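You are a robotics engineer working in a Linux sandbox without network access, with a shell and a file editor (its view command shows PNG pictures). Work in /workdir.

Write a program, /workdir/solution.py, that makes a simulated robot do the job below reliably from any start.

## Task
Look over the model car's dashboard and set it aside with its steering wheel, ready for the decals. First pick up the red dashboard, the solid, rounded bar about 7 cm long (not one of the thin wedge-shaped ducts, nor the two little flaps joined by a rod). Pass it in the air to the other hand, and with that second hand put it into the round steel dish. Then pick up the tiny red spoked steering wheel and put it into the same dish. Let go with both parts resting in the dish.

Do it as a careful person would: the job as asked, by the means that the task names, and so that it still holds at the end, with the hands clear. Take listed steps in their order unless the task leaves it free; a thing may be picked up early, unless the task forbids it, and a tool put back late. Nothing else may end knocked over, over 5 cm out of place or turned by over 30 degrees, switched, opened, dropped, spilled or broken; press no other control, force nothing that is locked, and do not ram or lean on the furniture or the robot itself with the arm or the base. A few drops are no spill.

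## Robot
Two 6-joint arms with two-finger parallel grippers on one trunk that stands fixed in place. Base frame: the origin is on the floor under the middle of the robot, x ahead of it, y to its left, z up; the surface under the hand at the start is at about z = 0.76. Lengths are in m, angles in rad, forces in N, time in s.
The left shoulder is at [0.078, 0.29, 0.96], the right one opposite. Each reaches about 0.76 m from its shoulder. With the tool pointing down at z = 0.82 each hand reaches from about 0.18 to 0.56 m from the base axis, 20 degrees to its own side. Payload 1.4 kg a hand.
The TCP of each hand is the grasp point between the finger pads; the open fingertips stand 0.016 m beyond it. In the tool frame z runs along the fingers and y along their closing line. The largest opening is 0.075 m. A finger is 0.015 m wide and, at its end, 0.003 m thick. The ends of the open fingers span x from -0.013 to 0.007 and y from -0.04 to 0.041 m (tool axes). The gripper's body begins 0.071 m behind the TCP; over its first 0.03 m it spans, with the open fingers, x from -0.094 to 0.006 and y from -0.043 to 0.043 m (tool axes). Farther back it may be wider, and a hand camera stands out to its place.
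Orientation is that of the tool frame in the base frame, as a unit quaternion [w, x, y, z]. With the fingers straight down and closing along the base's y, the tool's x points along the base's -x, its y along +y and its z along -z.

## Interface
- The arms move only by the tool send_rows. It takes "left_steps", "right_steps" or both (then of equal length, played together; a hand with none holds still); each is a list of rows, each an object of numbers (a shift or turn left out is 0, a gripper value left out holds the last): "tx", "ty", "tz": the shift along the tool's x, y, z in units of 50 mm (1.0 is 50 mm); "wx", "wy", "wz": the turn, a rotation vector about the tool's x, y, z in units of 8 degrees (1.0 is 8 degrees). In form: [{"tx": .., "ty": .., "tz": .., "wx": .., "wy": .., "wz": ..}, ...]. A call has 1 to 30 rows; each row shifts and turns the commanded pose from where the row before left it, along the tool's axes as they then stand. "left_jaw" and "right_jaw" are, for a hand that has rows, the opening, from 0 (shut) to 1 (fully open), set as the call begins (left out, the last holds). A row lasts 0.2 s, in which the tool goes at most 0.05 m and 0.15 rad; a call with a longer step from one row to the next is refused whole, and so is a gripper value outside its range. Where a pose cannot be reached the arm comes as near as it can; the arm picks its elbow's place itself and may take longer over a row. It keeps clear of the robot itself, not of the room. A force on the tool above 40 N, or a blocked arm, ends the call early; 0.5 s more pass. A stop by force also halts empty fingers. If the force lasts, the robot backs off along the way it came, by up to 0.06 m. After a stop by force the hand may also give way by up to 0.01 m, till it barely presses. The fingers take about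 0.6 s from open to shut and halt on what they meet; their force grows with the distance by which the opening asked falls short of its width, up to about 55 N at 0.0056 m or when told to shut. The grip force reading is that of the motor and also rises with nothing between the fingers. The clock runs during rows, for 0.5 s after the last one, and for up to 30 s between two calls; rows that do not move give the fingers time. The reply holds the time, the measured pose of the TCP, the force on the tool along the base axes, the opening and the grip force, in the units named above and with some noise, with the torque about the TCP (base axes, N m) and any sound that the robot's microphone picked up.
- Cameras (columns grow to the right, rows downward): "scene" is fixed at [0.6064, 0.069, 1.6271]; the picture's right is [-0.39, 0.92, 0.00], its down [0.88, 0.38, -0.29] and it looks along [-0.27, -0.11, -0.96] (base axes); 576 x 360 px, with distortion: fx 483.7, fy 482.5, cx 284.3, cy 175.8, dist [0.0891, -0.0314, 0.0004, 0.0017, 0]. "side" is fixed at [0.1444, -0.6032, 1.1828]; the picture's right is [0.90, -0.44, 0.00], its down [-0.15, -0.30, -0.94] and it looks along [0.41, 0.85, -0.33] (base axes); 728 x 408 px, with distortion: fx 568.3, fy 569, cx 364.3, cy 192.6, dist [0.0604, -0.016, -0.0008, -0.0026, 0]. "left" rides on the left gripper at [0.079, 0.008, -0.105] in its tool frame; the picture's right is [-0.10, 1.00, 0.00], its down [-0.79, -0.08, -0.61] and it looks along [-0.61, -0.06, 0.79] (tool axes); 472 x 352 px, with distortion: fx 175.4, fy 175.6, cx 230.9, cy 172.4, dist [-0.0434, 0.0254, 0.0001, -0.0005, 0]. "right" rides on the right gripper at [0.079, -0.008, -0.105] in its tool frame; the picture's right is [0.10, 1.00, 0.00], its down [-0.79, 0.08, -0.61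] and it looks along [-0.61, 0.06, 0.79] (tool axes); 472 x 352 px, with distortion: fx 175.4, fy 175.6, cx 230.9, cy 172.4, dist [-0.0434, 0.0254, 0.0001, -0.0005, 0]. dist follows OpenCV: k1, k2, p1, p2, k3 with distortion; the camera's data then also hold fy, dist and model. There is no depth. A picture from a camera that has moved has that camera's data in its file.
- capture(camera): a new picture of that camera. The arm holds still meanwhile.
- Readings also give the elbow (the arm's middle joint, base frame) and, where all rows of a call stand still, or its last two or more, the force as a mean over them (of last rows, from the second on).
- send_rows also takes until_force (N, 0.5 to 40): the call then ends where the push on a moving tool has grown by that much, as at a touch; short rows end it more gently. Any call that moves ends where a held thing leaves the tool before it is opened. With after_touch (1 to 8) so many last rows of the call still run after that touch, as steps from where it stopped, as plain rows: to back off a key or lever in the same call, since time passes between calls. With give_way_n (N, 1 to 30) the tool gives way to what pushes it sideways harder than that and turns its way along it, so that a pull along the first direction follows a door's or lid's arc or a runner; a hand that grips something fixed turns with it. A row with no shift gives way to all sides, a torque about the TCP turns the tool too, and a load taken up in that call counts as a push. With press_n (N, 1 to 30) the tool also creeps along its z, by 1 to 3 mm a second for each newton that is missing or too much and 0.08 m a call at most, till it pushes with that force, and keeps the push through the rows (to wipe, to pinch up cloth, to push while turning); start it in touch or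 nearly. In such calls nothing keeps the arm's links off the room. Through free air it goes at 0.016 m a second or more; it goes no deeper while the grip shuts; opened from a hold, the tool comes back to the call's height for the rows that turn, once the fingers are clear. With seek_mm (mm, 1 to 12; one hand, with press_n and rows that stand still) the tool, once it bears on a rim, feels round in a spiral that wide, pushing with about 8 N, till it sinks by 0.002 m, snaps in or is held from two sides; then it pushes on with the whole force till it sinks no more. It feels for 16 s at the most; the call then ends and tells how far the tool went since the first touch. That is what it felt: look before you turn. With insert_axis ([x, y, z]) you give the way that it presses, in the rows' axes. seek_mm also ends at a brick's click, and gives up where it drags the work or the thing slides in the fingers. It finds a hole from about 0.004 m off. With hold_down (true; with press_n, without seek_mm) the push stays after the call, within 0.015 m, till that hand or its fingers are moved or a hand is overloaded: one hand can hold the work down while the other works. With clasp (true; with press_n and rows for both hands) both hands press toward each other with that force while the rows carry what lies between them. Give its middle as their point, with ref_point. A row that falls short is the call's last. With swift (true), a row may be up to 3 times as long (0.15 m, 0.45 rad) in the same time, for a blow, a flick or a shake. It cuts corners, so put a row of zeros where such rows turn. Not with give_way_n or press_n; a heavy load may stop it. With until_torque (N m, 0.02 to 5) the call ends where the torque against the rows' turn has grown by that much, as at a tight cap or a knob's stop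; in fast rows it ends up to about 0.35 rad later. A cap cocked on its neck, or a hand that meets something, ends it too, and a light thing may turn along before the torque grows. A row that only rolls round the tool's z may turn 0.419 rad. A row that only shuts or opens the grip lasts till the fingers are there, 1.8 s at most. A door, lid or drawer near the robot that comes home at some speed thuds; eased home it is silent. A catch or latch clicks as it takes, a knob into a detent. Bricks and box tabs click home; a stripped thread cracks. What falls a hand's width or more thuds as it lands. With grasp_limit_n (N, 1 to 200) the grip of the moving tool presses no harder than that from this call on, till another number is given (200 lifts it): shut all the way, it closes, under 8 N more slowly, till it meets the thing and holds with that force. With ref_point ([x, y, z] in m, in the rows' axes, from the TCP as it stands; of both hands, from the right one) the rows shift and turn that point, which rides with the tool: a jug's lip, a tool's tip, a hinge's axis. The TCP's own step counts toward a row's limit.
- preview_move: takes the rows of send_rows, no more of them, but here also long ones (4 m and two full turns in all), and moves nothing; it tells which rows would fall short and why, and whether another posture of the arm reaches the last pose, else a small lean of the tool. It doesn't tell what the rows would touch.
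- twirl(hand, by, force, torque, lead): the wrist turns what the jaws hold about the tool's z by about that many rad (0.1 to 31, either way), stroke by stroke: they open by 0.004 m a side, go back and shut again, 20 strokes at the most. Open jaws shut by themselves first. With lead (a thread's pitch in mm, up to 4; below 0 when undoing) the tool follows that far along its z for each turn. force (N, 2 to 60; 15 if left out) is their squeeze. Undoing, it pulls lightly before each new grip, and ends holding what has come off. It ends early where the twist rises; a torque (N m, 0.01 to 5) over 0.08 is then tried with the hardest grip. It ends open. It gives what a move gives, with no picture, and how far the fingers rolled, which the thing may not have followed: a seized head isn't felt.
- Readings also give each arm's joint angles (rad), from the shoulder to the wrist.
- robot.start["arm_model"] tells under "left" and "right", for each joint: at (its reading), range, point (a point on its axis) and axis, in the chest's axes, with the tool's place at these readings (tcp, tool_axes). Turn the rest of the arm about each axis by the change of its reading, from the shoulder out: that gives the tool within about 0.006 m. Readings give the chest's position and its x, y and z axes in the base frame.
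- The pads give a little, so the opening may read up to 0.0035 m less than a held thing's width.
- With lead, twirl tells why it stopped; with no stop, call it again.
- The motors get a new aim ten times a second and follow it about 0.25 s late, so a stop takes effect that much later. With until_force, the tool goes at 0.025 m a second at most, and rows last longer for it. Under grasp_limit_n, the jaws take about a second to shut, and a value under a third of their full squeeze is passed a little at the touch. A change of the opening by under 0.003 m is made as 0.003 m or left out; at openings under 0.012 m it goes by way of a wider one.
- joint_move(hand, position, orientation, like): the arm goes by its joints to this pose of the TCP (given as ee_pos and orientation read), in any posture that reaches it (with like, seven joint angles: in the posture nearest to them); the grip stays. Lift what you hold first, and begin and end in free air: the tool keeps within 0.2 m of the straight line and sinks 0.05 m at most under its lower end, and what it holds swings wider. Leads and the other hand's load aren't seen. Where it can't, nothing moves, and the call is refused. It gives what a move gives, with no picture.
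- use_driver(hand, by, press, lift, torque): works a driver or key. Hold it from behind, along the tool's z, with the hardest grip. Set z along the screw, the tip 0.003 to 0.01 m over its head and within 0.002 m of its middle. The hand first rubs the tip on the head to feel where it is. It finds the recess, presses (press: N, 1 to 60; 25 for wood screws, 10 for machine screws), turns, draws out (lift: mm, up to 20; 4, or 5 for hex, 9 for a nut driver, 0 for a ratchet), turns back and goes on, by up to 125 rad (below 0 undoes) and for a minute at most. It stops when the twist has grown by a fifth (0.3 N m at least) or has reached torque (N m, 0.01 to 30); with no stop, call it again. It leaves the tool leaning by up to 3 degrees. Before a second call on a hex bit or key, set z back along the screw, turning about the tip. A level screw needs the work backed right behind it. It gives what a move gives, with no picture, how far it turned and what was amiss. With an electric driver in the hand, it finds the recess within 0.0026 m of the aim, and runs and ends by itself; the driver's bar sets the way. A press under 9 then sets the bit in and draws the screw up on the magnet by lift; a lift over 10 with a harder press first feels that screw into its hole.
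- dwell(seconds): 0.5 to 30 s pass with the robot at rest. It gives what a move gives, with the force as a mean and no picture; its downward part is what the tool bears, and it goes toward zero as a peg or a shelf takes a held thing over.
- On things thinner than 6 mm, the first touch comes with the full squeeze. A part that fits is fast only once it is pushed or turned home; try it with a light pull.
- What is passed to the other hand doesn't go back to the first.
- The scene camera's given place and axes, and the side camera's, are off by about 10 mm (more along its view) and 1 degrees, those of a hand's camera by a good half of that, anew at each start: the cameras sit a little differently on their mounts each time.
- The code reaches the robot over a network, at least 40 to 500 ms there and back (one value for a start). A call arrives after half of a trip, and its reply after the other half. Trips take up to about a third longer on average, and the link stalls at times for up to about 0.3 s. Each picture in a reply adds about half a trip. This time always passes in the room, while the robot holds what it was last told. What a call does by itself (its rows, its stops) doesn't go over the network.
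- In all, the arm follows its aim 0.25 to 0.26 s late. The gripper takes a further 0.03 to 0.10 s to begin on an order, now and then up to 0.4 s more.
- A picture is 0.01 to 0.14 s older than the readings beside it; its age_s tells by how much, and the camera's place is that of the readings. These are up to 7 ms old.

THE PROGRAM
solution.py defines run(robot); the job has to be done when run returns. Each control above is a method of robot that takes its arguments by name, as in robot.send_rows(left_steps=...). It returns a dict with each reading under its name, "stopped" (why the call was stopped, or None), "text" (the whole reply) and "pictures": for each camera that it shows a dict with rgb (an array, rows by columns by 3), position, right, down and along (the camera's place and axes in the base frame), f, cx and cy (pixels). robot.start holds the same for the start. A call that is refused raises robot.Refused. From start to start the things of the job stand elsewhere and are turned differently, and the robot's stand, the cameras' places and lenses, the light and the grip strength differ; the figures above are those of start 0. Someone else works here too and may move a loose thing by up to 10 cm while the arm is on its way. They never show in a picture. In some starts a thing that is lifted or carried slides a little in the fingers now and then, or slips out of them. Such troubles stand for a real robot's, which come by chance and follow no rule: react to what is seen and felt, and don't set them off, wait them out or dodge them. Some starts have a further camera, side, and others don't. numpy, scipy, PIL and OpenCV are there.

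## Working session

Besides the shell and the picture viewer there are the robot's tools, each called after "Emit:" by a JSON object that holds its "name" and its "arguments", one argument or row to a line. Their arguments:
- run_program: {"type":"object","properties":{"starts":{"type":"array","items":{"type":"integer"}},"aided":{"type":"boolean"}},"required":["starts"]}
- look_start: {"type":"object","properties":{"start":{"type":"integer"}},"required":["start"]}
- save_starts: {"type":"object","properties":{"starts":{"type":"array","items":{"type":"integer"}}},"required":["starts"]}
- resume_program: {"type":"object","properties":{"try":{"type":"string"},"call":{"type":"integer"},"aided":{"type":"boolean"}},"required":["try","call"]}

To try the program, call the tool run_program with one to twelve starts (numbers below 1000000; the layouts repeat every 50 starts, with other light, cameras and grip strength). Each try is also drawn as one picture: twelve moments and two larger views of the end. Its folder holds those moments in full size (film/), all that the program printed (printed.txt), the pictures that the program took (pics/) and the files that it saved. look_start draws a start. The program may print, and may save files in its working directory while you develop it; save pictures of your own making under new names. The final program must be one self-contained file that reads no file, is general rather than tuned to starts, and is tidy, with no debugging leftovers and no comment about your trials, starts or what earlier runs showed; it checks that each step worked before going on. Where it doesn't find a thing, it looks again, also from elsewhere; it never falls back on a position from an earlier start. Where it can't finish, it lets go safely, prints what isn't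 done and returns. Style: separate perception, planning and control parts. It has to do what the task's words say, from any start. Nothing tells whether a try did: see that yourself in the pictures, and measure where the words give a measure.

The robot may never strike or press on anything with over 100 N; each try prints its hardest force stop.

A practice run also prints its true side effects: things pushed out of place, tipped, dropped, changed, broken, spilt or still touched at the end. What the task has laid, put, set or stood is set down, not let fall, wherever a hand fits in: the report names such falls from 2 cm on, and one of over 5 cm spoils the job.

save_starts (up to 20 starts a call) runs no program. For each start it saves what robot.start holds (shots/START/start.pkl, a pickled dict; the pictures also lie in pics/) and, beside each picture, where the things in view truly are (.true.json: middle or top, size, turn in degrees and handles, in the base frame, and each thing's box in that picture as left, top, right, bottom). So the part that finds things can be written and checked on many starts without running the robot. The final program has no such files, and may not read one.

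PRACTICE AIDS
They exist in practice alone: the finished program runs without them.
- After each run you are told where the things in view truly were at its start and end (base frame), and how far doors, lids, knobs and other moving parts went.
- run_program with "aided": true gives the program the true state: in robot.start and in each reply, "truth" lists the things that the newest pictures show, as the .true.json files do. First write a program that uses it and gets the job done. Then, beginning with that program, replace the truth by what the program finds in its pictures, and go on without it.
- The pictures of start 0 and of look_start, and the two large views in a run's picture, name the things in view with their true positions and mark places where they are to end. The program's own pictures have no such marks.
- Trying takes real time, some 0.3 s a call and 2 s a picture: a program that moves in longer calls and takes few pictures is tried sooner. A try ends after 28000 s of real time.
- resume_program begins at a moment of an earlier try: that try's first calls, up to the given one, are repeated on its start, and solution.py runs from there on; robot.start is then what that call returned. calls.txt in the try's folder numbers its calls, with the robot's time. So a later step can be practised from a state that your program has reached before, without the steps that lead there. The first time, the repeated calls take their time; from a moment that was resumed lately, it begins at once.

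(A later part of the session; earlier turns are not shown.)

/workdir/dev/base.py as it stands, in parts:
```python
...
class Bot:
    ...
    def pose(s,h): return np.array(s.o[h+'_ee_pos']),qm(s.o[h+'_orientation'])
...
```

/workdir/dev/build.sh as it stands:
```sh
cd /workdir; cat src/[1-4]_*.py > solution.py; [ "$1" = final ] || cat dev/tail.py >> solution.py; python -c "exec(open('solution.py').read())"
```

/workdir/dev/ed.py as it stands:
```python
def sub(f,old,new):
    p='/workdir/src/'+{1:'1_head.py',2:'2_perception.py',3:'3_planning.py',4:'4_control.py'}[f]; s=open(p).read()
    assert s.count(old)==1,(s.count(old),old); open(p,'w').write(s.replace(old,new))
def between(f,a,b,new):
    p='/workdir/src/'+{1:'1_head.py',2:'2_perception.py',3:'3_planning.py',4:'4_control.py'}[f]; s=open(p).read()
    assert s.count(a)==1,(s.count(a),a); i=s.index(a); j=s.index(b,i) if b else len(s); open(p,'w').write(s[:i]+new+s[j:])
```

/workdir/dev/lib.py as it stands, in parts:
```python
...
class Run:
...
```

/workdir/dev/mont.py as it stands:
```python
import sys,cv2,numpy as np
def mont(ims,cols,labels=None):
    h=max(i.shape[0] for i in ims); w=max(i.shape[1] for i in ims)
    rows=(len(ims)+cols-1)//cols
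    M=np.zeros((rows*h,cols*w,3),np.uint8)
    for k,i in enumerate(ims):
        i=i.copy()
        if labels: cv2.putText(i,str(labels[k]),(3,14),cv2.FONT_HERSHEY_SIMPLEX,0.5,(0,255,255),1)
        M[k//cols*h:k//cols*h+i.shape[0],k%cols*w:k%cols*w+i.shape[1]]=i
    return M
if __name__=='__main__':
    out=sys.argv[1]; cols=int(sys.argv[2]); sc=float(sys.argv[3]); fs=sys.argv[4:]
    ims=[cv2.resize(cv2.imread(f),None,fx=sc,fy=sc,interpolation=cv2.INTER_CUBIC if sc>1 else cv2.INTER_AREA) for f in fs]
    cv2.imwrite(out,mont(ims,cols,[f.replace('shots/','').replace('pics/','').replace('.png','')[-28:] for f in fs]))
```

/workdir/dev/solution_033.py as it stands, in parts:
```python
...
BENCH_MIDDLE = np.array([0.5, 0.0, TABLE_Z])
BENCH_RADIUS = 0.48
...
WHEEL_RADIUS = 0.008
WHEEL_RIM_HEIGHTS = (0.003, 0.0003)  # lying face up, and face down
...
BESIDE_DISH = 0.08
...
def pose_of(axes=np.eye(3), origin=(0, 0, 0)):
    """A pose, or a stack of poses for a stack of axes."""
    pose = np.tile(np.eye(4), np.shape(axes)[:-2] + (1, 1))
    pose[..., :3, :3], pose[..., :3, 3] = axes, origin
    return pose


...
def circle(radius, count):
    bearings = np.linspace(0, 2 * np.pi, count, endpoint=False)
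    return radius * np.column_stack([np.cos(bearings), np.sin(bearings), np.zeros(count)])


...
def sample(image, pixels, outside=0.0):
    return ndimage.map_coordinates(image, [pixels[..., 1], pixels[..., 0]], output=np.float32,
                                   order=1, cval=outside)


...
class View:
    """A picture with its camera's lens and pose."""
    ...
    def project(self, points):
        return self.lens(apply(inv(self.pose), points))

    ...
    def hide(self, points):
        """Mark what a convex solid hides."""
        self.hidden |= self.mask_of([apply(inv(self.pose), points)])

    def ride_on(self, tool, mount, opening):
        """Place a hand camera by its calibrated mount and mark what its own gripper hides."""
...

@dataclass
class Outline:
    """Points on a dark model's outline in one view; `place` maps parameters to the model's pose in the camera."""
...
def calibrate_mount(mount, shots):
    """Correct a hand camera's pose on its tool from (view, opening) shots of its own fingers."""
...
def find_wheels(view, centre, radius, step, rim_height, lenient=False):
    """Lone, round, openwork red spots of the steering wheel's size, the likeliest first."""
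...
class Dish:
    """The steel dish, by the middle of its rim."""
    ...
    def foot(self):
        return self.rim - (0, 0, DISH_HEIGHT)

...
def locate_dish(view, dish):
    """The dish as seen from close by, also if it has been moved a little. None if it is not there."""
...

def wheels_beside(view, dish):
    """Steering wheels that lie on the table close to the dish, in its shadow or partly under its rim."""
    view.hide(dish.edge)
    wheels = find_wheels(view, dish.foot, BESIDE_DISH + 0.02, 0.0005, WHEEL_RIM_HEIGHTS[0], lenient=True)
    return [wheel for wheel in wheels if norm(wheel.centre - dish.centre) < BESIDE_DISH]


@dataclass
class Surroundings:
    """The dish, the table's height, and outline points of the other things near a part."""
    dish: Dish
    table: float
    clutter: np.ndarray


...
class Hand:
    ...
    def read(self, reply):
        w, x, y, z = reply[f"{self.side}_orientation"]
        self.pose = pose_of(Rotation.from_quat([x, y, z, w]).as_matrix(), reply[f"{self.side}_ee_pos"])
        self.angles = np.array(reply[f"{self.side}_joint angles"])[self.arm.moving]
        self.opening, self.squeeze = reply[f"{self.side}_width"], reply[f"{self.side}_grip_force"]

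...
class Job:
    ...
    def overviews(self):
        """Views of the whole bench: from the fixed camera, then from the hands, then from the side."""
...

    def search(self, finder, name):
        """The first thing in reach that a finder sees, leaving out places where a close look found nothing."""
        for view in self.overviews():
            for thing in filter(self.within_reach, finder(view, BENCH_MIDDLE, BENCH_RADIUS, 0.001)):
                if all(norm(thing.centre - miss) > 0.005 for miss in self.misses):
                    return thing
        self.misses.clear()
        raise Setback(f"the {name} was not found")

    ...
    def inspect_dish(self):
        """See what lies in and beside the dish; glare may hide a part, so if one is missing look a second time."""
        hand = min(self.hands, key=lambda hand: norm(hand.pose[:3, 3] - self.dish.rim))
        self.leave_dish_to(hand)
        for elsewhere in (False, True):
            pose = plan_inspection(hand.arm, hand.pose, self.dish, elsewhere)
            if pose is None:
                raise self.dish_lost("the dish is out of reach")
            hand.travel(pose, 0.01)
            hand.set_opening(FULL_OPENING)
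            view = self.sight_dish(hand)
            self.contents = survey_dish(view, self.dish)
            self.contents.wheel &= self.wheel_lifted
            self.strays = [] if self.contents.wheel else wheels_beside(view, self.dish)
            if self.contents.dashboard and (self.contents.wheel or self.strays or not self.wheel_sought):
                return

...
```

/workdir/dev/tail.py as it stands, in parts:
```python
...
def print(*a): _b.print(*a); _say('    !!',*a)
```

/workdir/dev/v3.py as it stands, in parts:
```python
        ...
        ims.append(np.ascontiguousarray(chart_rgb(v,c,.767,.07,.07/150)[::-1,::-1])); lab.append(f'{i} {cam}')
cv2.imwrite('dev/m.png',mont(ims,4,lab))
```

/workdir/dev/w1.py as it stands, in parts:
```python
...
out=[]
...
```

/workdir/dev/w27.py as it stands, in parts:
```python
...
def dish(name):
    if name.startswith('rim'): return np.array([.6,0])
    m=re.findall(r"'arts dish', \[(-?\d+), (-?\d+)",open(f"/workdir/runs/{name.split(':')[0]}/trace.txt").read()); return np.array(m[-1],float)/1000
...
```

View /workdir/dev/ends.png

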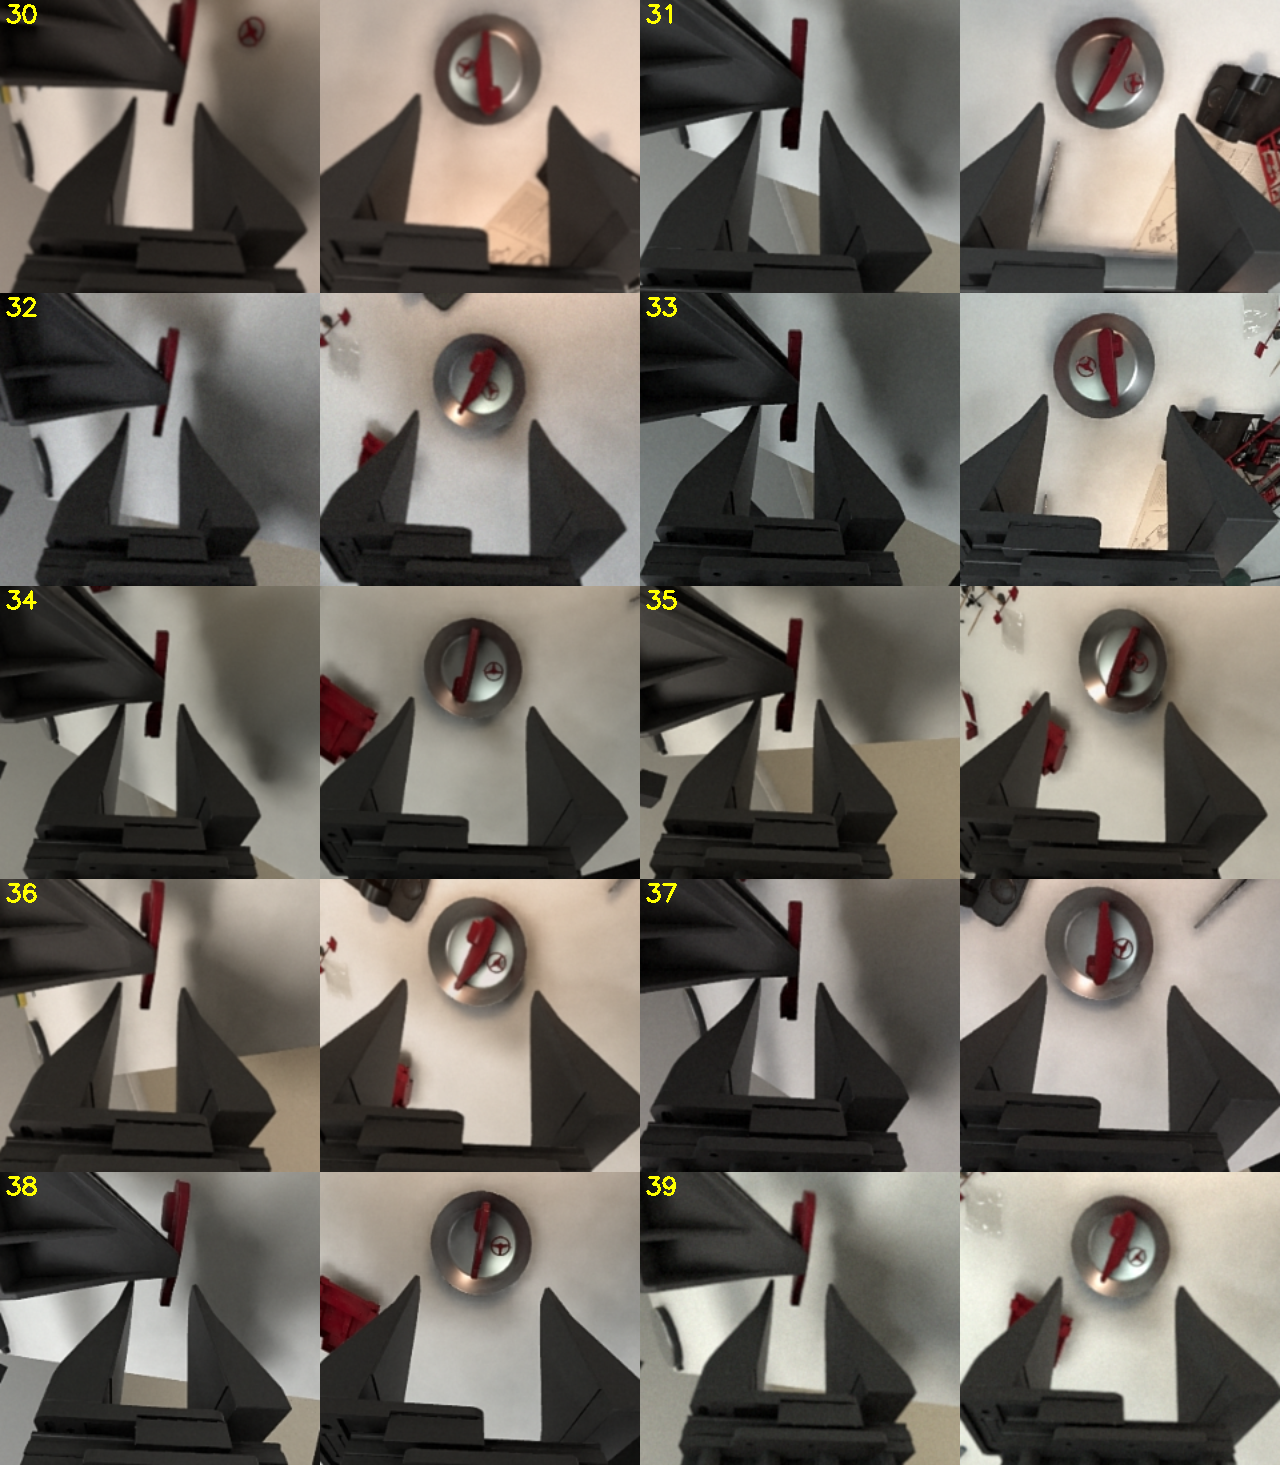

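View /workdir/runs/034_start31/film.png

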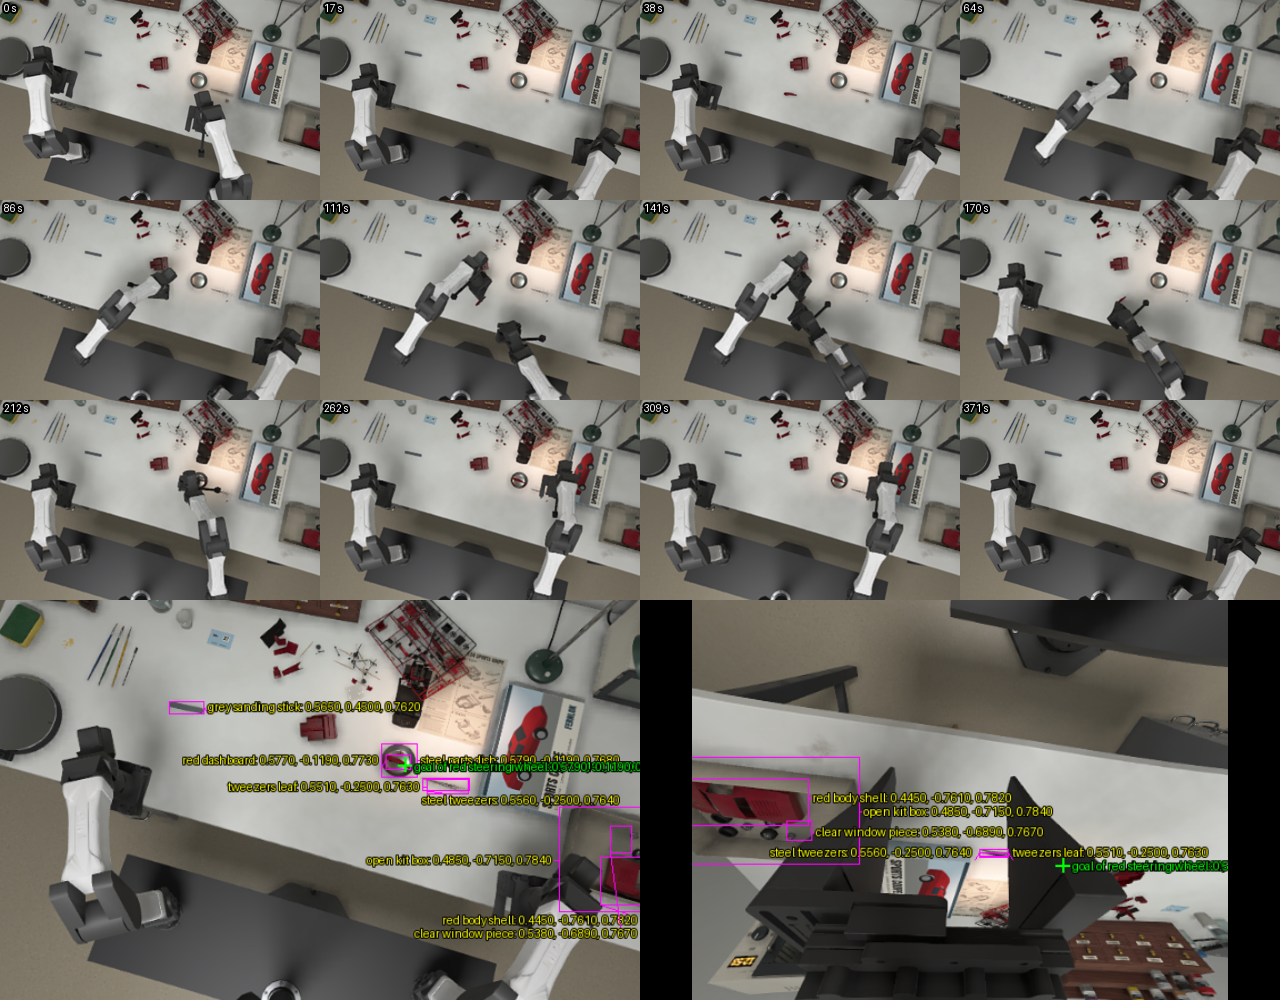

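Emit:
{"name": "run_program", "arguments": {
  "starts": [40,41,42,43,44,45,46,47,48,49]
}}

```text
start 40: the program ran to its end; ended at 381 s after 207 calls; force stops 0; side effects: none; picture: runs/035_start40/film.png
truly, at the start (base frame, m): red dashboard middle [0.417, 0.151, 0.765], turned 47.0 degrees; steel parts dish middle [0.57, -0.111, 0.768], turned -92.0 degrees; red steering wheel middle [0.492, -0.146, 0.762], turned 118.0 degrees; tweezers leaf middle [0.551, -0.25, 0.763], turned to -0.0 degrees (shut 0.0, open 4.0); steel tweezers middle [0.556, -0.25, 0.764], turned -90.0 degrees; red cabin tub middle [0.606, 0.102, 0.771], turned -70.0 degrees
truly, at the end (base frame, m): red dashboard middle [0.562, -0.113, 0.773], turned -109.0 degrees; steel parts dish middle [0.57, -0.115, 0.768], turned -92.0 degrees; red steering wheel middle [0.586, -0.116, 0.766], turned 85.0 degrees; grey sanding stick middle [0.565, 0.45, 0.762], turned -86.0 degrees; tweezers leaf middle [0.551, -0.25, 0.763], turned to -0.0 degrees (shut 0.0, open 4.0); steel tweezers middle [0.556, -0.25, 0.764], turned -90.0 degrees; open kit box middle [0.485, -0.715, 0.784], turned 180.0 degrees; red body shell middle [0.445, -0.761, 0.782], turned -92.0 degrees
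truly, parts that move: tweezers leaf turns from 0 (shut) to 4 (open) degrees: -0 at the start, -0 to -0 on the way, -0 at the end
Both parts lie in the dish.

start 41: the program ran to its end; ended at 369 s after 182 calls; force stops 0; side effects: none; picture: runs/035_start41/film.png
truly, at the start (base frame, m): red dashboard middle [0.432, 0.112, 0.765], turned -56.0 degrees; steel parts dish middle [0.61, -0.099, 0.768], turned -6.0 degrees; red steering wheel middle [0.511, -0.089, 0.762], turned 162.0 degrees; red cabin tub middle [0.606, 0.102, 0.771], turned -70.0 degrees; tweezers leaf middle [0.551, -0.25, 0.763], turned to -0.0 degrees (shut 0.0, open 4.0); steel tweezers middle [0.556, -0.25, 0.764], turned -90.0 degrees
truly, at the end (base frame, m): red dashboard middle [0.601, -0.104, 0.773], turned -96.0 degrees; steel parts dish middle [0.604, -0.104, 0.768], turned -5.0 degrees; red steering wheel middle [0.585, -0.1, 0.766], turned -138.0 degrees; tweezers leaf middle [0.551, -0.25, 0.763], turned to -0.0 degrees (shut 0.0, open 4.0); steel tweezers middle [0.556, -0.25, 0.764], turned -90.0 degrees; open kit box middle [0.485, -0.715, 0.784], turned 180.0 degrees; red body shell middle [0.445, -0.761, 0.782], turned -92.0 degrees; clear window piece middle [0.538, -0.689, 0.767], turned -170.0 degrees; rear model tyre middle [0.513, -0.737, 0.767], turned -90.0 degrees
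truly, parts that move: tweezers leaf turns from 0 (shut) to 4 (open) degrees: -0 at the start, -0 to -0 on the way, -0 at the end
Both parts lie in the dish.

start 42: the program ran to its end; ended at 345 s after 175 calls; force stops 0; side effects: none; picture: runs/035_start42/film.png
truly, at the start (base frame, m): red dashboard middle [0.447, 0.107, 0.765], turned 135.0 degrees; steel parts dish middle [0.609, -0.096, 0.768], turned 12.0 degrees; red steering wheel middle [0.454, -0.024, 0.762], turned -38.0 degrees; tweezers leaf middle [0.551, -0.25, 0.763], turned to -0.0 degrees (shut 0.0, open 4.0); steel tweezers middle [0.556, -0.25, 0.764], turned -90.0 degrees; grey sanding stick middle [0.565, 0.45, 0.762], turned -86.0 degrees; turntable button middle [0.311, 0.84, 0.776], slid to -0.0 (shut 0.0, open 0.002); turntable platter middle [0.42, 0.84, 0.789], turned to 0.0 degrees (shut 0.0, open 360.0); red cabin tub middle [0.606, 0.102, 0.771], turned -70.0 degrees; display turntable middle [0.409, 0.84, 0.773], turned -90.0 degrees
truly, at the end (base frame, m): red dashboard middle [0.605, -0.093, 0.772], turned 111.0 degrees; steel parts dish middle [0.606, -0.094, 0.768], turned 12.0 degrees; red steering wheel middle [0.588, -0.104, 0.766], turned -176.0 degrees; grey sanding stick middle [0.565, 0.45, 0.762], turned -86.0 degrees; tweezers leaf middle [0.551, -0.25, 0.763], turned to -0.0 degrees (shut 0.0, open 4.0); steel tweezers middle [0.556, -0.25, 0.764], turned -90.0 degrees; open kit box middle [0.485, -0.715, 0.784], turned 180.0 degrees; red body shell middle [0.445, -0.761, 0.782], turned -92.0 degrees
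truly, parts that move: tweezers leaf turns from 0 (shut) to 4 (open) degrees: -0 at the start, -0 to -0 on the way, -0 at the end; turntable button slides from 0 (shut) to 2 (open) mm: -0 at the start, -0 to -0 on the way, -0 at the end; turntable platter turns from 0 (shut) to 360 (open) degrees: 0 at the start, 0 to 0 on the way, 0 at the end
Both parts lie in the dish.

start 43: the program ran to its end; ended at 418 s after 180 calls; force stops 0; side effects: none; picture: runs/035_start43/film.png
truly, at the start (base frame, m): red dashboard middle [0.52, 0.071, 0.765], turned 172.0 degrees; steel parts dish middle [0.637, -0.064, 0.768], turned 86.0 degrees; red steering wheel middle [0.56, -0.184, 0.762], turned 73.0 degrees; red cabin tub middle [0.656, 0.052, 0.771], turned -70.0 degrees; tweezers leaf middle [0.601, -0.3, 0.763], turned to -0.0 degrees (shut 0.0, open 4.0); steel tweezers middle [0.606, -0.3, 0.764], turned -90.0 degrees
truly, at the end (base frame, m): red dashboard middle [0.638, -0.063, 0.772], turned 119.0 degrees; steel parts dish middle [0.64, -0.062, 0.768], turned 88.0 degrees; red steering wheel middle [0.56, -0.184, 0.762], turned 73.0 degrees; tweezers leaf middle [0.601, -0.3, 0.763], turned to -0.0 degrees (shut 0.0, open 4.0); grey sanding stick middle [0.615, 0.4, 0.762], turned -86.0 degrees; steel tweezers middle [0.606, -0.3, 0.764], turned -90.0 degrees
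truly, parts that move: tweezers leaf turns from 0 (shut) to 4 (open) degrees: -0 at the start, -0 to -0 on the way, -0 at the end
Setback: the part is out of reach.
Setback: the part is out of reach.
Setback: the part is out of reach.
Setback: the part is out of reach.
Setback: the part is out of reach.
Not done: putting the steering wheel into the dish.

start 44: the program ran to its end; ended at 304 s after 160 calls; force stops 0; side effects: none; picture: runs/035_start44/film.png
truly, at the start (base frame, m): red dashboard middle [0.527, 0.14, 0.765], turned -76.0 degrees; steel parts dish middle [0.593, -0.044, 0.768], turned 34.0 degrees; red steering wheel middle [0.46, -0.168, 0.762], turned -174.0 degrees; tweezers leaf middle [0.551, -0.25, 0.763], turned to -0.0 degrees (shut 0.0, open 4.0); steel tweezers middle [0.556, -0.25, 0.764], turned -90.0 degrees; grey sanding stick middle [0.565, 0.45, 0.762], turned -86.0 degrees; turntable button middle [0.311, 0.84, 0.776], slid to -0.0 (shut 0.0, open 0.002); red cabin tub middle [0.606, 0.102, 0.771], turned -70.0 degrees
truly, at the end (base frame, m): red dashboard middle [0.586, -0.045, 0.773], turned -98.0 degrees; steel parts dish middle [0.592, -0.045, 0.768], turned 34.0 degrees; red steering wheel middle [0.611, -0.043, 0.766], turned 178.0 degrees; tweezers leaf middle [0.551, -0.25, 0.763], turned to -0.0 degrees (shut 0.0, open 4.0); steel tweezers middle [0.556, -0.25, 0.764], turned -90.0 degrees; open kit box middle [0.485, -0.715, 0.784], turned 180.0 degrees; red body shell middle [0.445, -0.761, 0.782], turned -92.0 degrees; clear window piece middle [0.538, -0.689, 0.767], turned -170.0 degrees; rear model tyre middle [0.513, -0.737, 0.767], turned -90.0 degrees
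truly, parts that move: tweezers leaf turns from 0 (shut) to 4 (open) degrees: -0 at the start, -0 to -0 on the way, -0 at the end; turntable button slides from 0 (shut) to 2 (open) mm: -0 at the start, -0 to -0 on the way, -0 at the end
Both parts lie in the dish.

start 45: the program ran to its end; ended at 326 s after 166 calls; force stops 0; side effects: none; picture: runs/035_start45/film.png
truly, at the start (base frame, m): red dashboard middle [0.463, 0.221, 0.765], turned -64.0 degrees; steel parts dish middle [0.547, 0.008, 0.768], turned 127.0 degrees; red steering wheel middle [0.465, -0.234, 0.762], turned 59.0 degrees; grey sanding stick middle [0.515, 0.5, 0.762], turned -86.0 degrees; tweezers leaf middle [0.501, -0.2, 0.763], turned to -0.0 degrees (shut 0.0, open 4.0); steel tweezers middle [0.506, -0.2, 0.764], turned -90.0 degrees; steel paint stirrer middle [0.582, 0.678, 0.761], turned 0.0 degrees
truly, at the end (base frame, m): red dashboard middle [0.551, 0.002, 0.772], turned -55.0 degrees; steel parts dish middle [0.549, 0.002, 0.768], turned 128.0 degrees; red steering wheel middle [0.538, -0.002, 0.766], turned 4.0 degrees; grey sanding stick middle [0.515, 0.5, 0.762], turned -86.0 degrees; open kit box middle [0.435, -0.665, 0.784], turned 180.0 degrees; red body shell middle [0.395, -0.711, 0.782], turned -92.0 degrees; tweezers leaf middle [0.501, -0.2, 0.763], turned to -0.0 degrees (shut 0.0, open 4.0); rear silver model wheel middle [0.463, -0.687, 0.767], turned -90.0 degrees; rear model tyre middle [0.463, -0.687, 0.767], turned -90.0 degrees; steel tweezers middle [0.506, -0.2, 0.764], turned -90.0 degrees; front silver model wheel middle [0.505, -0.67, 0.765], turned -90.0 degrees; rear silver model wheel middle [0.501,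 -0.71, 0.767], turned -90.0 degrees; rear model tyre middle [0.501, -0.71, 0.767], turned -90.0 degrees; kit box lid middle [0.645, -0.382, 0.78], turned 0.0 degrees; front silver model wheel middle [0.485, -0.745, 0.765], turned -90.0 degrees; red cabin tub middle [0.556, 0.152, 0.771], turned -70.0 degrees
truly, parts that move: tweezers leaf turns from 0 (shut) to 4 (open) degrees: -0 at the start, -0 to -0 on the way, -0 at the end
Both parts lie in the dish.

start 46: the program ran to its end; ended at 332 s after 162 calls; force stops 0; side effects: none; picture: runs/035_start46/film.png
truly, at the start (base frame, m): red dashboard middle [0.44, 0.142, 0.765], turned -42.0 degrees; steel parts dish middle [0.528, -0.031, 0.768], turned 174.0 degrees; red steering wheel middle [0.405, -0.078, 0.762], turned 59.0 degrees; grey sanding stick middle [0.515, 0.45, 0.762], turned -86.0 degrees; steel tweezers middle [0.506, -0.25, 0.764], turned -90.0 degrees; tweezers leaf middle [0.501, -0.25, 0.763], turned to -0.0 degrees (shut 0.0, open 4.0); steel paint stirrer middle [0.582, 0.628, 0.761], turned 0.0 degrees; turntable platter middle [0.37, 0.84, 0.789], turned to 0.0 degrees (shut 0.0, open 360.0); red cabin tub middle [0.556, 0.102, 0.771], turned -70.0 degrees; display turntable middle [0.359, 0.84, 0.773], turned -90.0 degrees; yellow cement brush middle [0.601, 0.656, 0.763], turned 3.0 degrees
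truly, at the end (base frame, m): red dashboard middle [0.533, -0.032, 0.769], turned -66.0 degrees; steel parts dish middle [0.527, -0.034, 0.768], turned 174.0 degrees; red steering wheel middle [0.51, -0.04, 0.766], turned 73.0 degrees; grey sanding stick middle [0.515, 0.45, 0.762], turned -86.0 degrees; tweezers leaf middle [0.501, -0.25, 0.763], turned to -0.0 degrees (shut 0.0, open 4.0); steel tweezers middle [0.506, -0.25, 0.764], turned -90.0 degrees; open kit box middle [0.435, -0.715, 0.784], turned 180.0 degrees; clear window piece middle [0.488, -0.689, 0.767], turned -170.0 degrees; red body shell middle [0.395, -0.761, 0.782], turned -92.0 degrees; kit box lid middle [0.645, -0.432, 0.78], turned 0.0 degrees; rear silver model wheel middle [0.463, -0.737, 0.767], turned -90.0 degrees; rear model tyre middle [0.463, -0.737, 0.767], turned -90.0 degrees; front silver model wheel middle [0.505, -0.72, 0.765], turned -90.0 degrees
truly, parts that move: tweezers leaf turns from 0 (shut) to 4 (open) degrees: -0 at the start, -0 to -0 on the way, -0 at the end; turntable platter turns from 0 (shut) to 360 (open) degrees: 0 at the start, 0 to 0 on the way, 0 at the end
Both parts lie in the dish.

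start 47: the program ran to its end; ended at 296 s after 150 calls; force stops 0; side effects: none; picture: runs/035_start47/film.png
truly, at the start (base frame, m): red dashboard middle [0.503, 0.169, 0.765], turned -131.0 degrees; steel parts dish middle [0.6, 0.0, 0.768], turned 148.0 degrees; red steering wheel middle [0.425, -0.194, 0.762], turned -148.0 degrees; tweezers leaf middle [0.551, -0.2, 0.763], turned to -0.0 degrees (shut 0.0, open 4.0); steel tweezers middle [0.556, -0.2, 0.764], turned -90.0 degrees; grey sanding stick middle [0.565, 0.5, 0.762], turned -86.0 degrees
truly, at the end (base frame, m): red dashboard middle [0.596, -0.002, 0.771], turned 118.0 degrees; steel parts dish middle [0.597, -0.002, 0.768], turned 154.0 degrees; red steering wheel middle [0.579, -0.009, 0.766], turned -22.0 degrees; grey sanding stick middle [0.565, 0.5, 0.762], turned -86.0 degrees; red body shell middle [0.445, -0.711, 0.782], turned -92.0 degrees; open kit box middle [0.485, -0.665, 0.784], turned 180.0 degrees; clear window piece middle [0.538, -0.639, 0.767], turned -170.0 degrees; tweezers leaf middle [0.551, -0.2, 0.763], turned to -0.0 degrees (shut 0.0, open 4.0); rear silver model wheel middle [0.513, -0.687, 0.767], turned -90.0 degrees; rear model tyre middle [0.513, -0.687, 0.767], turned -90.0 degrees; steel tweezers middle [0.556, -0.2, 0.764], turned -90.0 degrees; front silver model wheel middle [0.555, -0.67, 0.765], turned -90.0 degrees
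truly, parts that move: tweezers leaf turns from 0 (shut) to 4 (open) degrees: -0 at the start, -0 to -0 on the way, -0 at the end
Both parts lie in the dish.

start 48: the program ran to its end; ended at 334 s after 181 calls; force stops 0; side effects: none; picture: runs/035_start48/film.png
truly, at the start (base frame, m): red dashboard middle [0.525, 0.113, 0.765], turned 156.0 degrees; steel parts dish middle [0.658, -0.041, 0.768], turned 80.0 degrees; red steering wheel middle [0.469, -0.188, 0.762], turned 55.0 degrees; tweezers leaf middle [0.601, -0.2, 0.763], turned to -0.0 degrees (shut 0.0, open 4.0); steel tweezers middle [0.606, -0.2, 0.764], turned -90.0 degrees; grey sanding stick middle [0.615, 0.5, 0.762], turned -86.0 degrees
truly, at the end (base frame, m): red dashboard middle [0.652, -0.044, 0.771], turned 121.0 degrees; steel parts dish middle [0.653, -0.044, 0.768], turned 85.0 degrees; red steering wheel middle [0.632, -0.048, 0.766], turned -15.0 degrees; red body shell middle [0.495, -0.711, 0.782], turned -92.0 degrees; open kit box middle [0.535, -0.665, 0.784], turned 180.0 degrees; grey sanding stick middle [0.615, 0.5, 0.762], turned -86.0 degrees; tweezers leaf middle [0.601, -0.2, 0.763], turned to -0.0 degrees (shut 0.0, open 4.0)
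truly, parts that move: tweezers leaf turns from 0 (shut) to 4 (open) degrees: -0 at the start, -0 to -0 on the way, -0 at the end
Both parts lie in the dish.

start 49: the program ran to its end; ended at 382 s after 195 calls; force stops 0; side effects: none; picture: runs/035_start49/film.png
truly, at the start (base frame, m): red dashboard middle [0.495, 0.071, 0.765], turned 28.0 degrees; steel parts dish middle [0.602, -0.055, 0.768], turned -62.0 degrees; red steering wheel middle [0.498, -0.176, 0.762], turned -118.0 degrees; tweezers leaf middle [0.551, -0.25, 0.763], turned to -0.0 degrees (shut 0.0, open 4.0); steel tweezers middle [0.556, -0.25, 0.764], turned -90.0 degrees; red cabin tub middle [0.606, 0.102, 0.771], turned -70.0 degrees
truly, at the end (base frame, m): red dashboard middle [0.594, -0.059, 0.772], turned -94.0 degrees; steel parts dish middle [0.596, -0.061, 0.768], turned -54.0 degrees; red steering wheel middle [0.579, -0.064, 0.766], turned -105.0 degrees; tweezers leaf middle [0.551, -0.25, 0.763], turned to -0.0 degrees (shut 0.0, open 4.0); steel tweezers middle [0.556, -0.25, 0.764], turned -90.0 degrees; open kit box middle [0.485, -0.715, 0.784], turned 180.0 degrees; red body shell middle [0.445, -0.761, 0.782], turned -92.0 degrees; clear window piece middle [0.538, -0.689, 0.767], turned -170.0 degrees
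truly, parts that move: tweezers leaf turns from 0 (shut) to 4 (open) degrees: -0 at the start, -0 to -0 on the way, -0 at the end
Both parts lie in the dish.
```

```bash
cd /workdir && ls runs/035_start43/pics | grep png | tr '\n' ' '; echo; cat $(ls runs/035_start43/pics/*scene.json | tail -1) | head -c 700; echo; python - <<'E'
exec(open('/workdir/dev/solution_033.py').read())
import glob,json
def load(p):
    d=json.load(open(p[:-4]+'.json')); d['rgb']=cv2.imread(p)[...,::-1]; return d
P=sorted(glob.glob('runs/035_start43/pics/*scene.png')); d0=load(P[0])
for p in P:
    d=dict(d0); d['rgb']=cv2.imread(p)[...,::-1]; v=View(d)
    print(p[-13:],[[(w.centre*1000).round().tolist() for w in find_wheels(v,BENCH_MIDDLE,BENCH_RADIUS,.001,h)] for h in WHEEL_RIM_HEIGHTS])
E
```

```text
000_left.png 000_right.png 000_scene.png 000_side.png 002_left.png 004_right.png 010_scene.png 011_scene.png 016_left.png 020_left.png 025_left.png 029_left.png 034_left.png 054_left.png 060_left.png 080_left.png 101_left.png 102_right.png 105_left.png 106_right.png 120_left.png 121_right.png 128_left.png 129_right.png 145_right.png 148_right.png 161_right.png 167_right.png 175_right.png 180_right.png 187_right.png 192_right.png 199_right.png 204_right.png 211_right.png 215_right.png 
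{"position": [0.2194, 0.0134, 1.5848], "right": [-0.3757, -0.9268, 0.0], "down": [-0.8613, 0.3491, -0.369], "along": [0.342, -0.1386, -0.9294], "f": 408.8, "cx": 284.3, "cy": 175.8, "fy": 407.8, "dist": [0.0891, -0.0314, 0.0004, 0.0017, 0], "model": "radial", "age_s": 0.077}
000_scene.png [[[563.0, -185.0]], [[565.0, -185.0]]]
010_scene.png [[[563.0, -185.0], [959.0, -60.0]], [[565.0, -185.0]]]
011_scene.png [[[563.0, -185.0]], [[565.0, -185.0]]]
```

View /workdir/runs/035_start43/film.png

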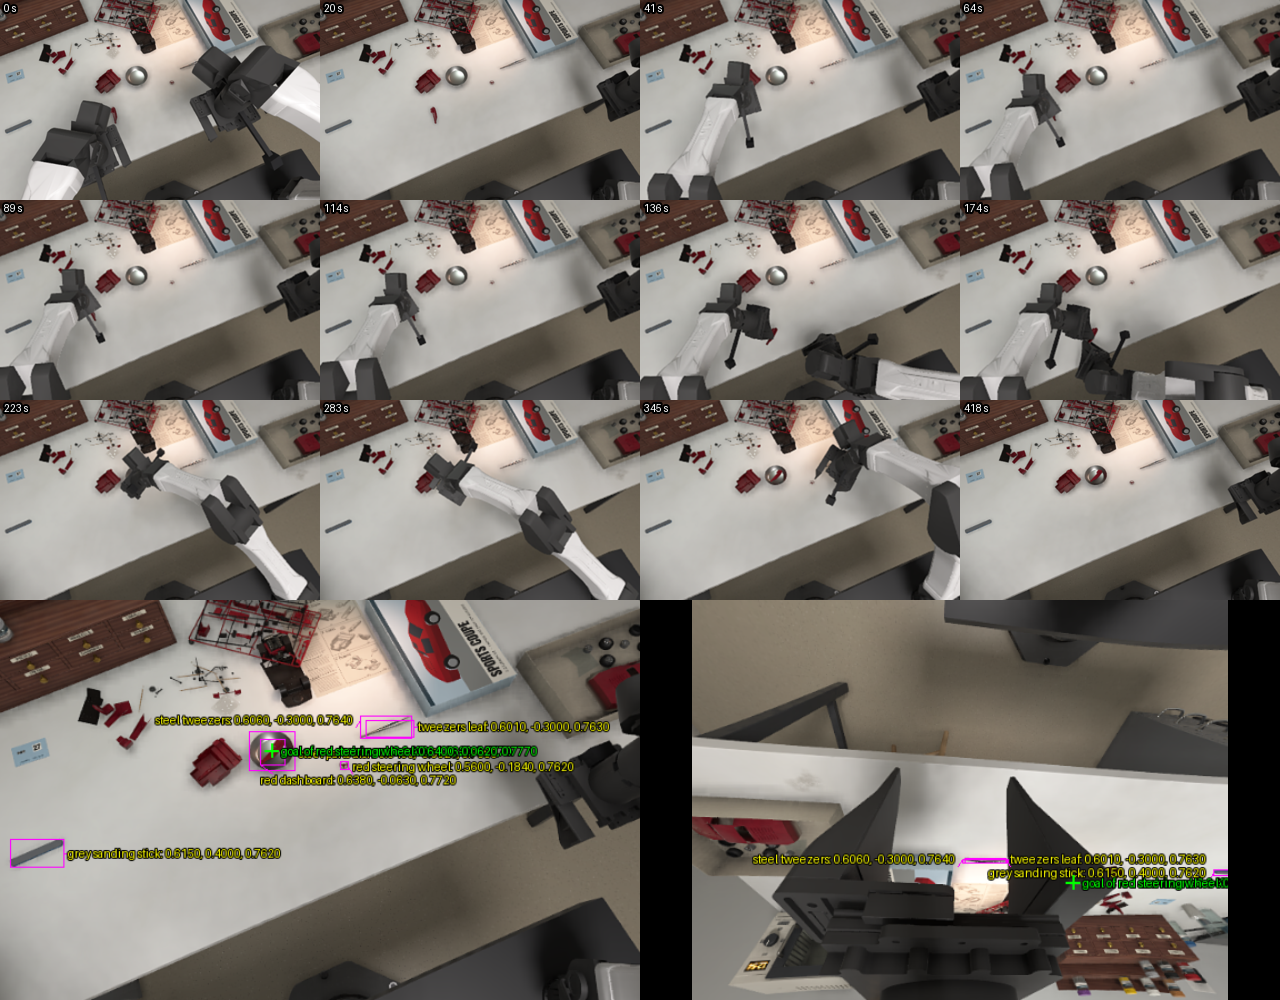

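```bash
cd /workdir && python - <<'E'
exec(open('/workdir/dev/solution_033.py').read())
import glob,json
R='runs/035_start43/pics/'
def load(n):
    d=json.load(open(R+n+'.json')); d['rgb']=cv2.imread(R+n+'.png')[...,::-1]; return d
ims=[]
for n in (167,175,180,187,192,199,204,211,215):
    d=load(f'{n}_right'); v=View(d); dish=locate_dish(v,Dish(np.array([.64,-.062,.777])))
    im=np.ascontiguousarray(d['rgb'][...,::-1])
    if dish:
        W=wheels_beside(v,dish)
        print(n,dish.rim.round(3),[((w.centre*1000).round().tolist(),round(norm(w.centre-dish.centre)*1000)) for w in W])
        for w in W: cv2.circle(im,tuple(v.project(np.append(w.centre,dish.foot[2]+.003)).round().astype(int).tolist()),13,(0,255,0),1)
    cv2.putText(im,str(n),(5,20),0,.7,(0,255,255),2); ims.append(im[:260])
cv2.imwrite('dev/m.png',np.vstack([np.hstack(ims[i:i+3]) for i in range(0,9,3)]))
E
```

```text
167 [ 0.642 -0.067  0.789] [([649.0, 11.0], 79)]
175 [ 0.634 -0.057  0.783] []
180 [ 0.641 -0.066  0.791] [([646.0, 10.0], 76)]
187 [ 0.634 -0.057  0.783] []
192 [ 0.641 -0.067  0.79 ] [([645.0, 9.0], 76)]
199 [ 0.635 -0.057  0.783] []
204 [ 0.642 -0.067  0.79 ] [([647.0, 10.0], 77)]
211 [ 0.635 -0.057  0.783] []
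215 [ 0.641 -0.066  0.791] [([646.0, 10.0], 76)]
```

View /workdir/dev/m.png

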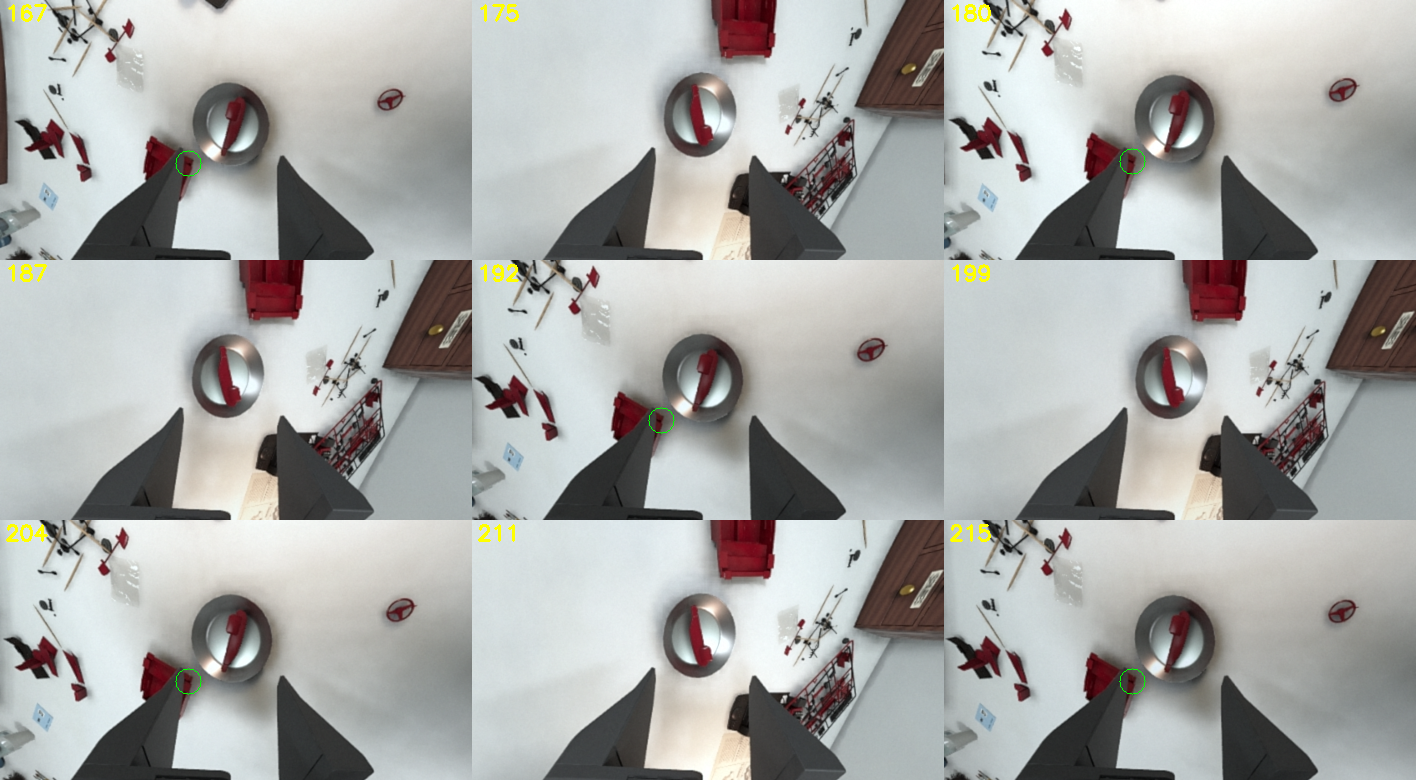

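```bash
cd /workdir && python - <<'E'
exec(open('/workdir/dev/ed.py').read())
between(2,'def wheels_beside(','@dataclass\nclass Surroundings','''def wheels_beside(view, dish):
    """Steering wheels that lie on the table close to the dish, in its shadow or partly under its rim.

    What is partly behind a finger may be the corner of something larger, and is left out.
    """
    gripper = view.hidden.copy()
    view.hide(dish.edge)
    outline = circle(1.3 * WHEEL_RADIUS, 16)
    return [wheel for wheel in find_wheels(view, dish.foot, BESIDE_DISH + 0.02, 0.0005, WHEEL_RIM_HEIGHTS[0], True)
            if norm(wheel.centre - dish.centre) < BESIDE_DISH
            and not sample(gripper, view.project(np.append(wheel.centre, dish.foot[2]) + outline)).any()]


''')
sub(2,'''    return [wheel for wheel in find_wheels(view, dish.foot, BESIDE_DISH + 0.02, 0.0005, WHEEL_RIM_HEIGHTS[0], True)
            if norm(wheel.centre - dish.centre) < BESIDE_DISH
''','''    wheels = find_wheels(view, dish.foot, BESIDE_DISH + 0.02, 0.0005, WHEEL_RIM_HEIGHTS[0], lenient=True)
    return [wheel for wheel in wheels if norm(wheel.centre - dish.centre) < BESIDE_DISH
''')
between(4,'    def search(self, finder, name):','        self.misses.clear()','''    def promising(self, things):
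        """The things in reach, leaving out places that have been tried in vain."""
        return [thing for thing in filter(self.within_reach, things)
                if all(norm(thing.centre - miss) > 0.005 for miss in self.misses)]

    def search(self, finder, name):
        """The first promising thing that a finder sees."""
        for view in self.overviews():
            things = self.promising(finder(view, BENCH_MIDDLE, BENCH_RADIUS, 0.001))
            if things:
                return things[0]
''')
sub(4,'''            self.strays = [] if self.contents.wheel else wheels_beside(view, self.dish)
            if self.contents.dashboard and (self.contents.wheel or self.strays or not self.wheel_sought):
''','''            wheel_lost = self.wheel_sought and not self.contents.wheel
            self.strays = self.promising(wheels_beside(view, self.dish)) if wheel_lost else []
            if self.contents.dashboard and (self.strays or not wheel_lost):
''')
E
awk 'length>120' src/*.py; sh dev/build.sh final; cat dev/lib.py; cat > /tmp/st.py <<'E'
exec(open('/workdir/dev/lib.py').read())
import json,re
old={}; exec(open('/workdir/dev/solution_033.py').read(),old)
# start 43: saved pictures
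D='runs/035_start43/pics/'
def load(n):
    d=json.load(open(D+n+'.json')); d['rgb']=cv2.imread(D+n+'.png')[...,::-1]; return d
ax=np.column_stack([[.10,1,0],[-.79,.08,-.61],[-.61,.06,.79]]); M=pose_of(Rotation.from_matrix(ax).as_matrix(),[.079,-.008,-.105])
m,q=calibrate_mount(M,[(View(load('000_right')),.075),(View(load('004_right')),.025)]); print('cal',q)
for n in (167,180,192,204,215):
    mk=lambda: (lambda v:v.ride_on(v.pose@inv(M),m,.075))(View(load(f'{n}_right')))
    dish=locate_dish(mk(),Dish(np.array([.64,-.062,.777])))
    print(43,n,'old',len(old['wheels_beside'](mk(),dish)),'new',len(wheels_beside(mk(),dish)))
for run in ('031_start123','031_start70','031_start75','031_start78','031_start72'):
    R=Run('runs/'+run); n=None; k=0
    for l in open(f'runs/{run}/trace.txt'):
        if re.match(r'\d+ (left|right) ',l): n=int(l.split()[0]); tr=l.strip()[-42:]
        if 'locate_dish Dish' in l: rim=np.array(re.findall(r'-?\d+\.\d*',l),float)
        if 'wheels_beside (Part' in l and k<2:
            k+=1; print(run,n,tr,'new',[(w.centre*1000).round().tolist() for w in wheels_beside(R.view(n),Dish(rim))])
E
python /tmp/st.py
```

```text
import sys,pickle,glob; sys.path.insert(0,'/workdir/dev')
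from mont import mont
exec(''.join(open(f).read() for f in sorted(glob.glob('/workdir/src/[1-4]_*.py'))))
np.set_printoptions(suppress=True,linewidth=200,precision=4)
def tool(o,h):
    w,x,y,z=o[h+'_orientation']; return pose_of(Rotation.from_quat([x,y,z,w]).as_matrix(),o[h+'_ee_pos'])
class Run:
    "views[i] = (camera, View, tool pose, opening, truth, rgb) for call i"
    def __init__(s,f):
        s.L=L=pickle.load(open(f+'/log.pkl','rb')); o=L[0][2]; s.raw={}
        shots={c:[(View(o['pictures'][c]),o[c+'_width'])] for c in('left','right')}
        s.stated={c:inv(tool(o,c))@shots[c][0][0].pose for c in shots}
        for i,(n,k,r) in enumerate(L):
            if 'left_width' in r: o=r
            if n=='capture':
                c=k['camera']; p=r['pictures'][c]; s.raw[i]=(c,p,o,r.get('truth'))
                if c in shots and len(shots[c])<2 and o[c+'_width']<0.03: shots[c].append((View(p),o[c+'_width']))
        import os
        if os.path.exists(f+'/mount2.pkl'): s.mount=pickle.load(open(f+'/mount2.pkl','rb'))
        else:
            s.mount={c:calibrate_mount(s.stated[c],shots[c])[0] for c in shots}
            pickle.dump(s.mount,open(f+'/mount2.pkl','wb'))
    def view(s,i):
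        c,p,o,t=s.raw[i]; v=View(p); v.rgb=p['rgb']; v.cam=c; v.truth={x['name']:x for x in t or []}
        if c in s.mount:
            v.tool=v.pose@inv(s.stated[c]); v.opening=o[c+'_width']; v.ride_on(v.tool,s.mount[c],v.opening)
        return v
def chart_rgb(v,centre,z,radius,step):
    o=np.arange(-radius,radius,step); px=v.project(grid(centre[0]+o,centre[1]+o,[z])[:,:,0])
    return np.stack([sample(v.rgb[...,k].astype(np.float32),px) for k in(2,1,0)],-1).astype(np.uint8)
def heat(a,lo,hi): return cv2.applyColorMap((np.clip((a-lo)/(hi-lo),0,1)*255).astype(np.uint8),cv2.COLORMAP_TURBO)
cal 0.9276018099547512
43 167 old 1 new 0
43 180 old 1 new 0
43 192 old 1 new 0
43 204 old 1 new 0
43 215 old 1 new 0
031_start123 158 ), ('ing wheel', [552, 50, 762], 27.0, 0)] new [[555.0, 57.0]]
031_start70 166  ('ing wheel', [586, -83, 762], -40.0, 0)] new [[592.0, -79.0]]
031_start75 264 ('ing wheel', [582, -62, 762], -159.0, 0)] new [[589.0, -46.0]]
031_start75 316 ('ing wheel', [589, -60, 762], -157.0, 0)] new [[591.0, -47.0]]
031_start78 182 'ing wheel', [544, -44, 768], 114.0, 100)] new [[551.0, -41.0]]
031_start78 192 'ing wheel', [544, -44, 768], 114.0, 100)] new [[551.0, -42.0]]
031_start72 236 'ing wheel', [512, -58, 762], 135.0, 180)] new [[517.0, -61.0]]
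031_start72 473 'ing wheel', [512, -58, 762], 135.0, 180)] new [[517.0, -61.0]]
```

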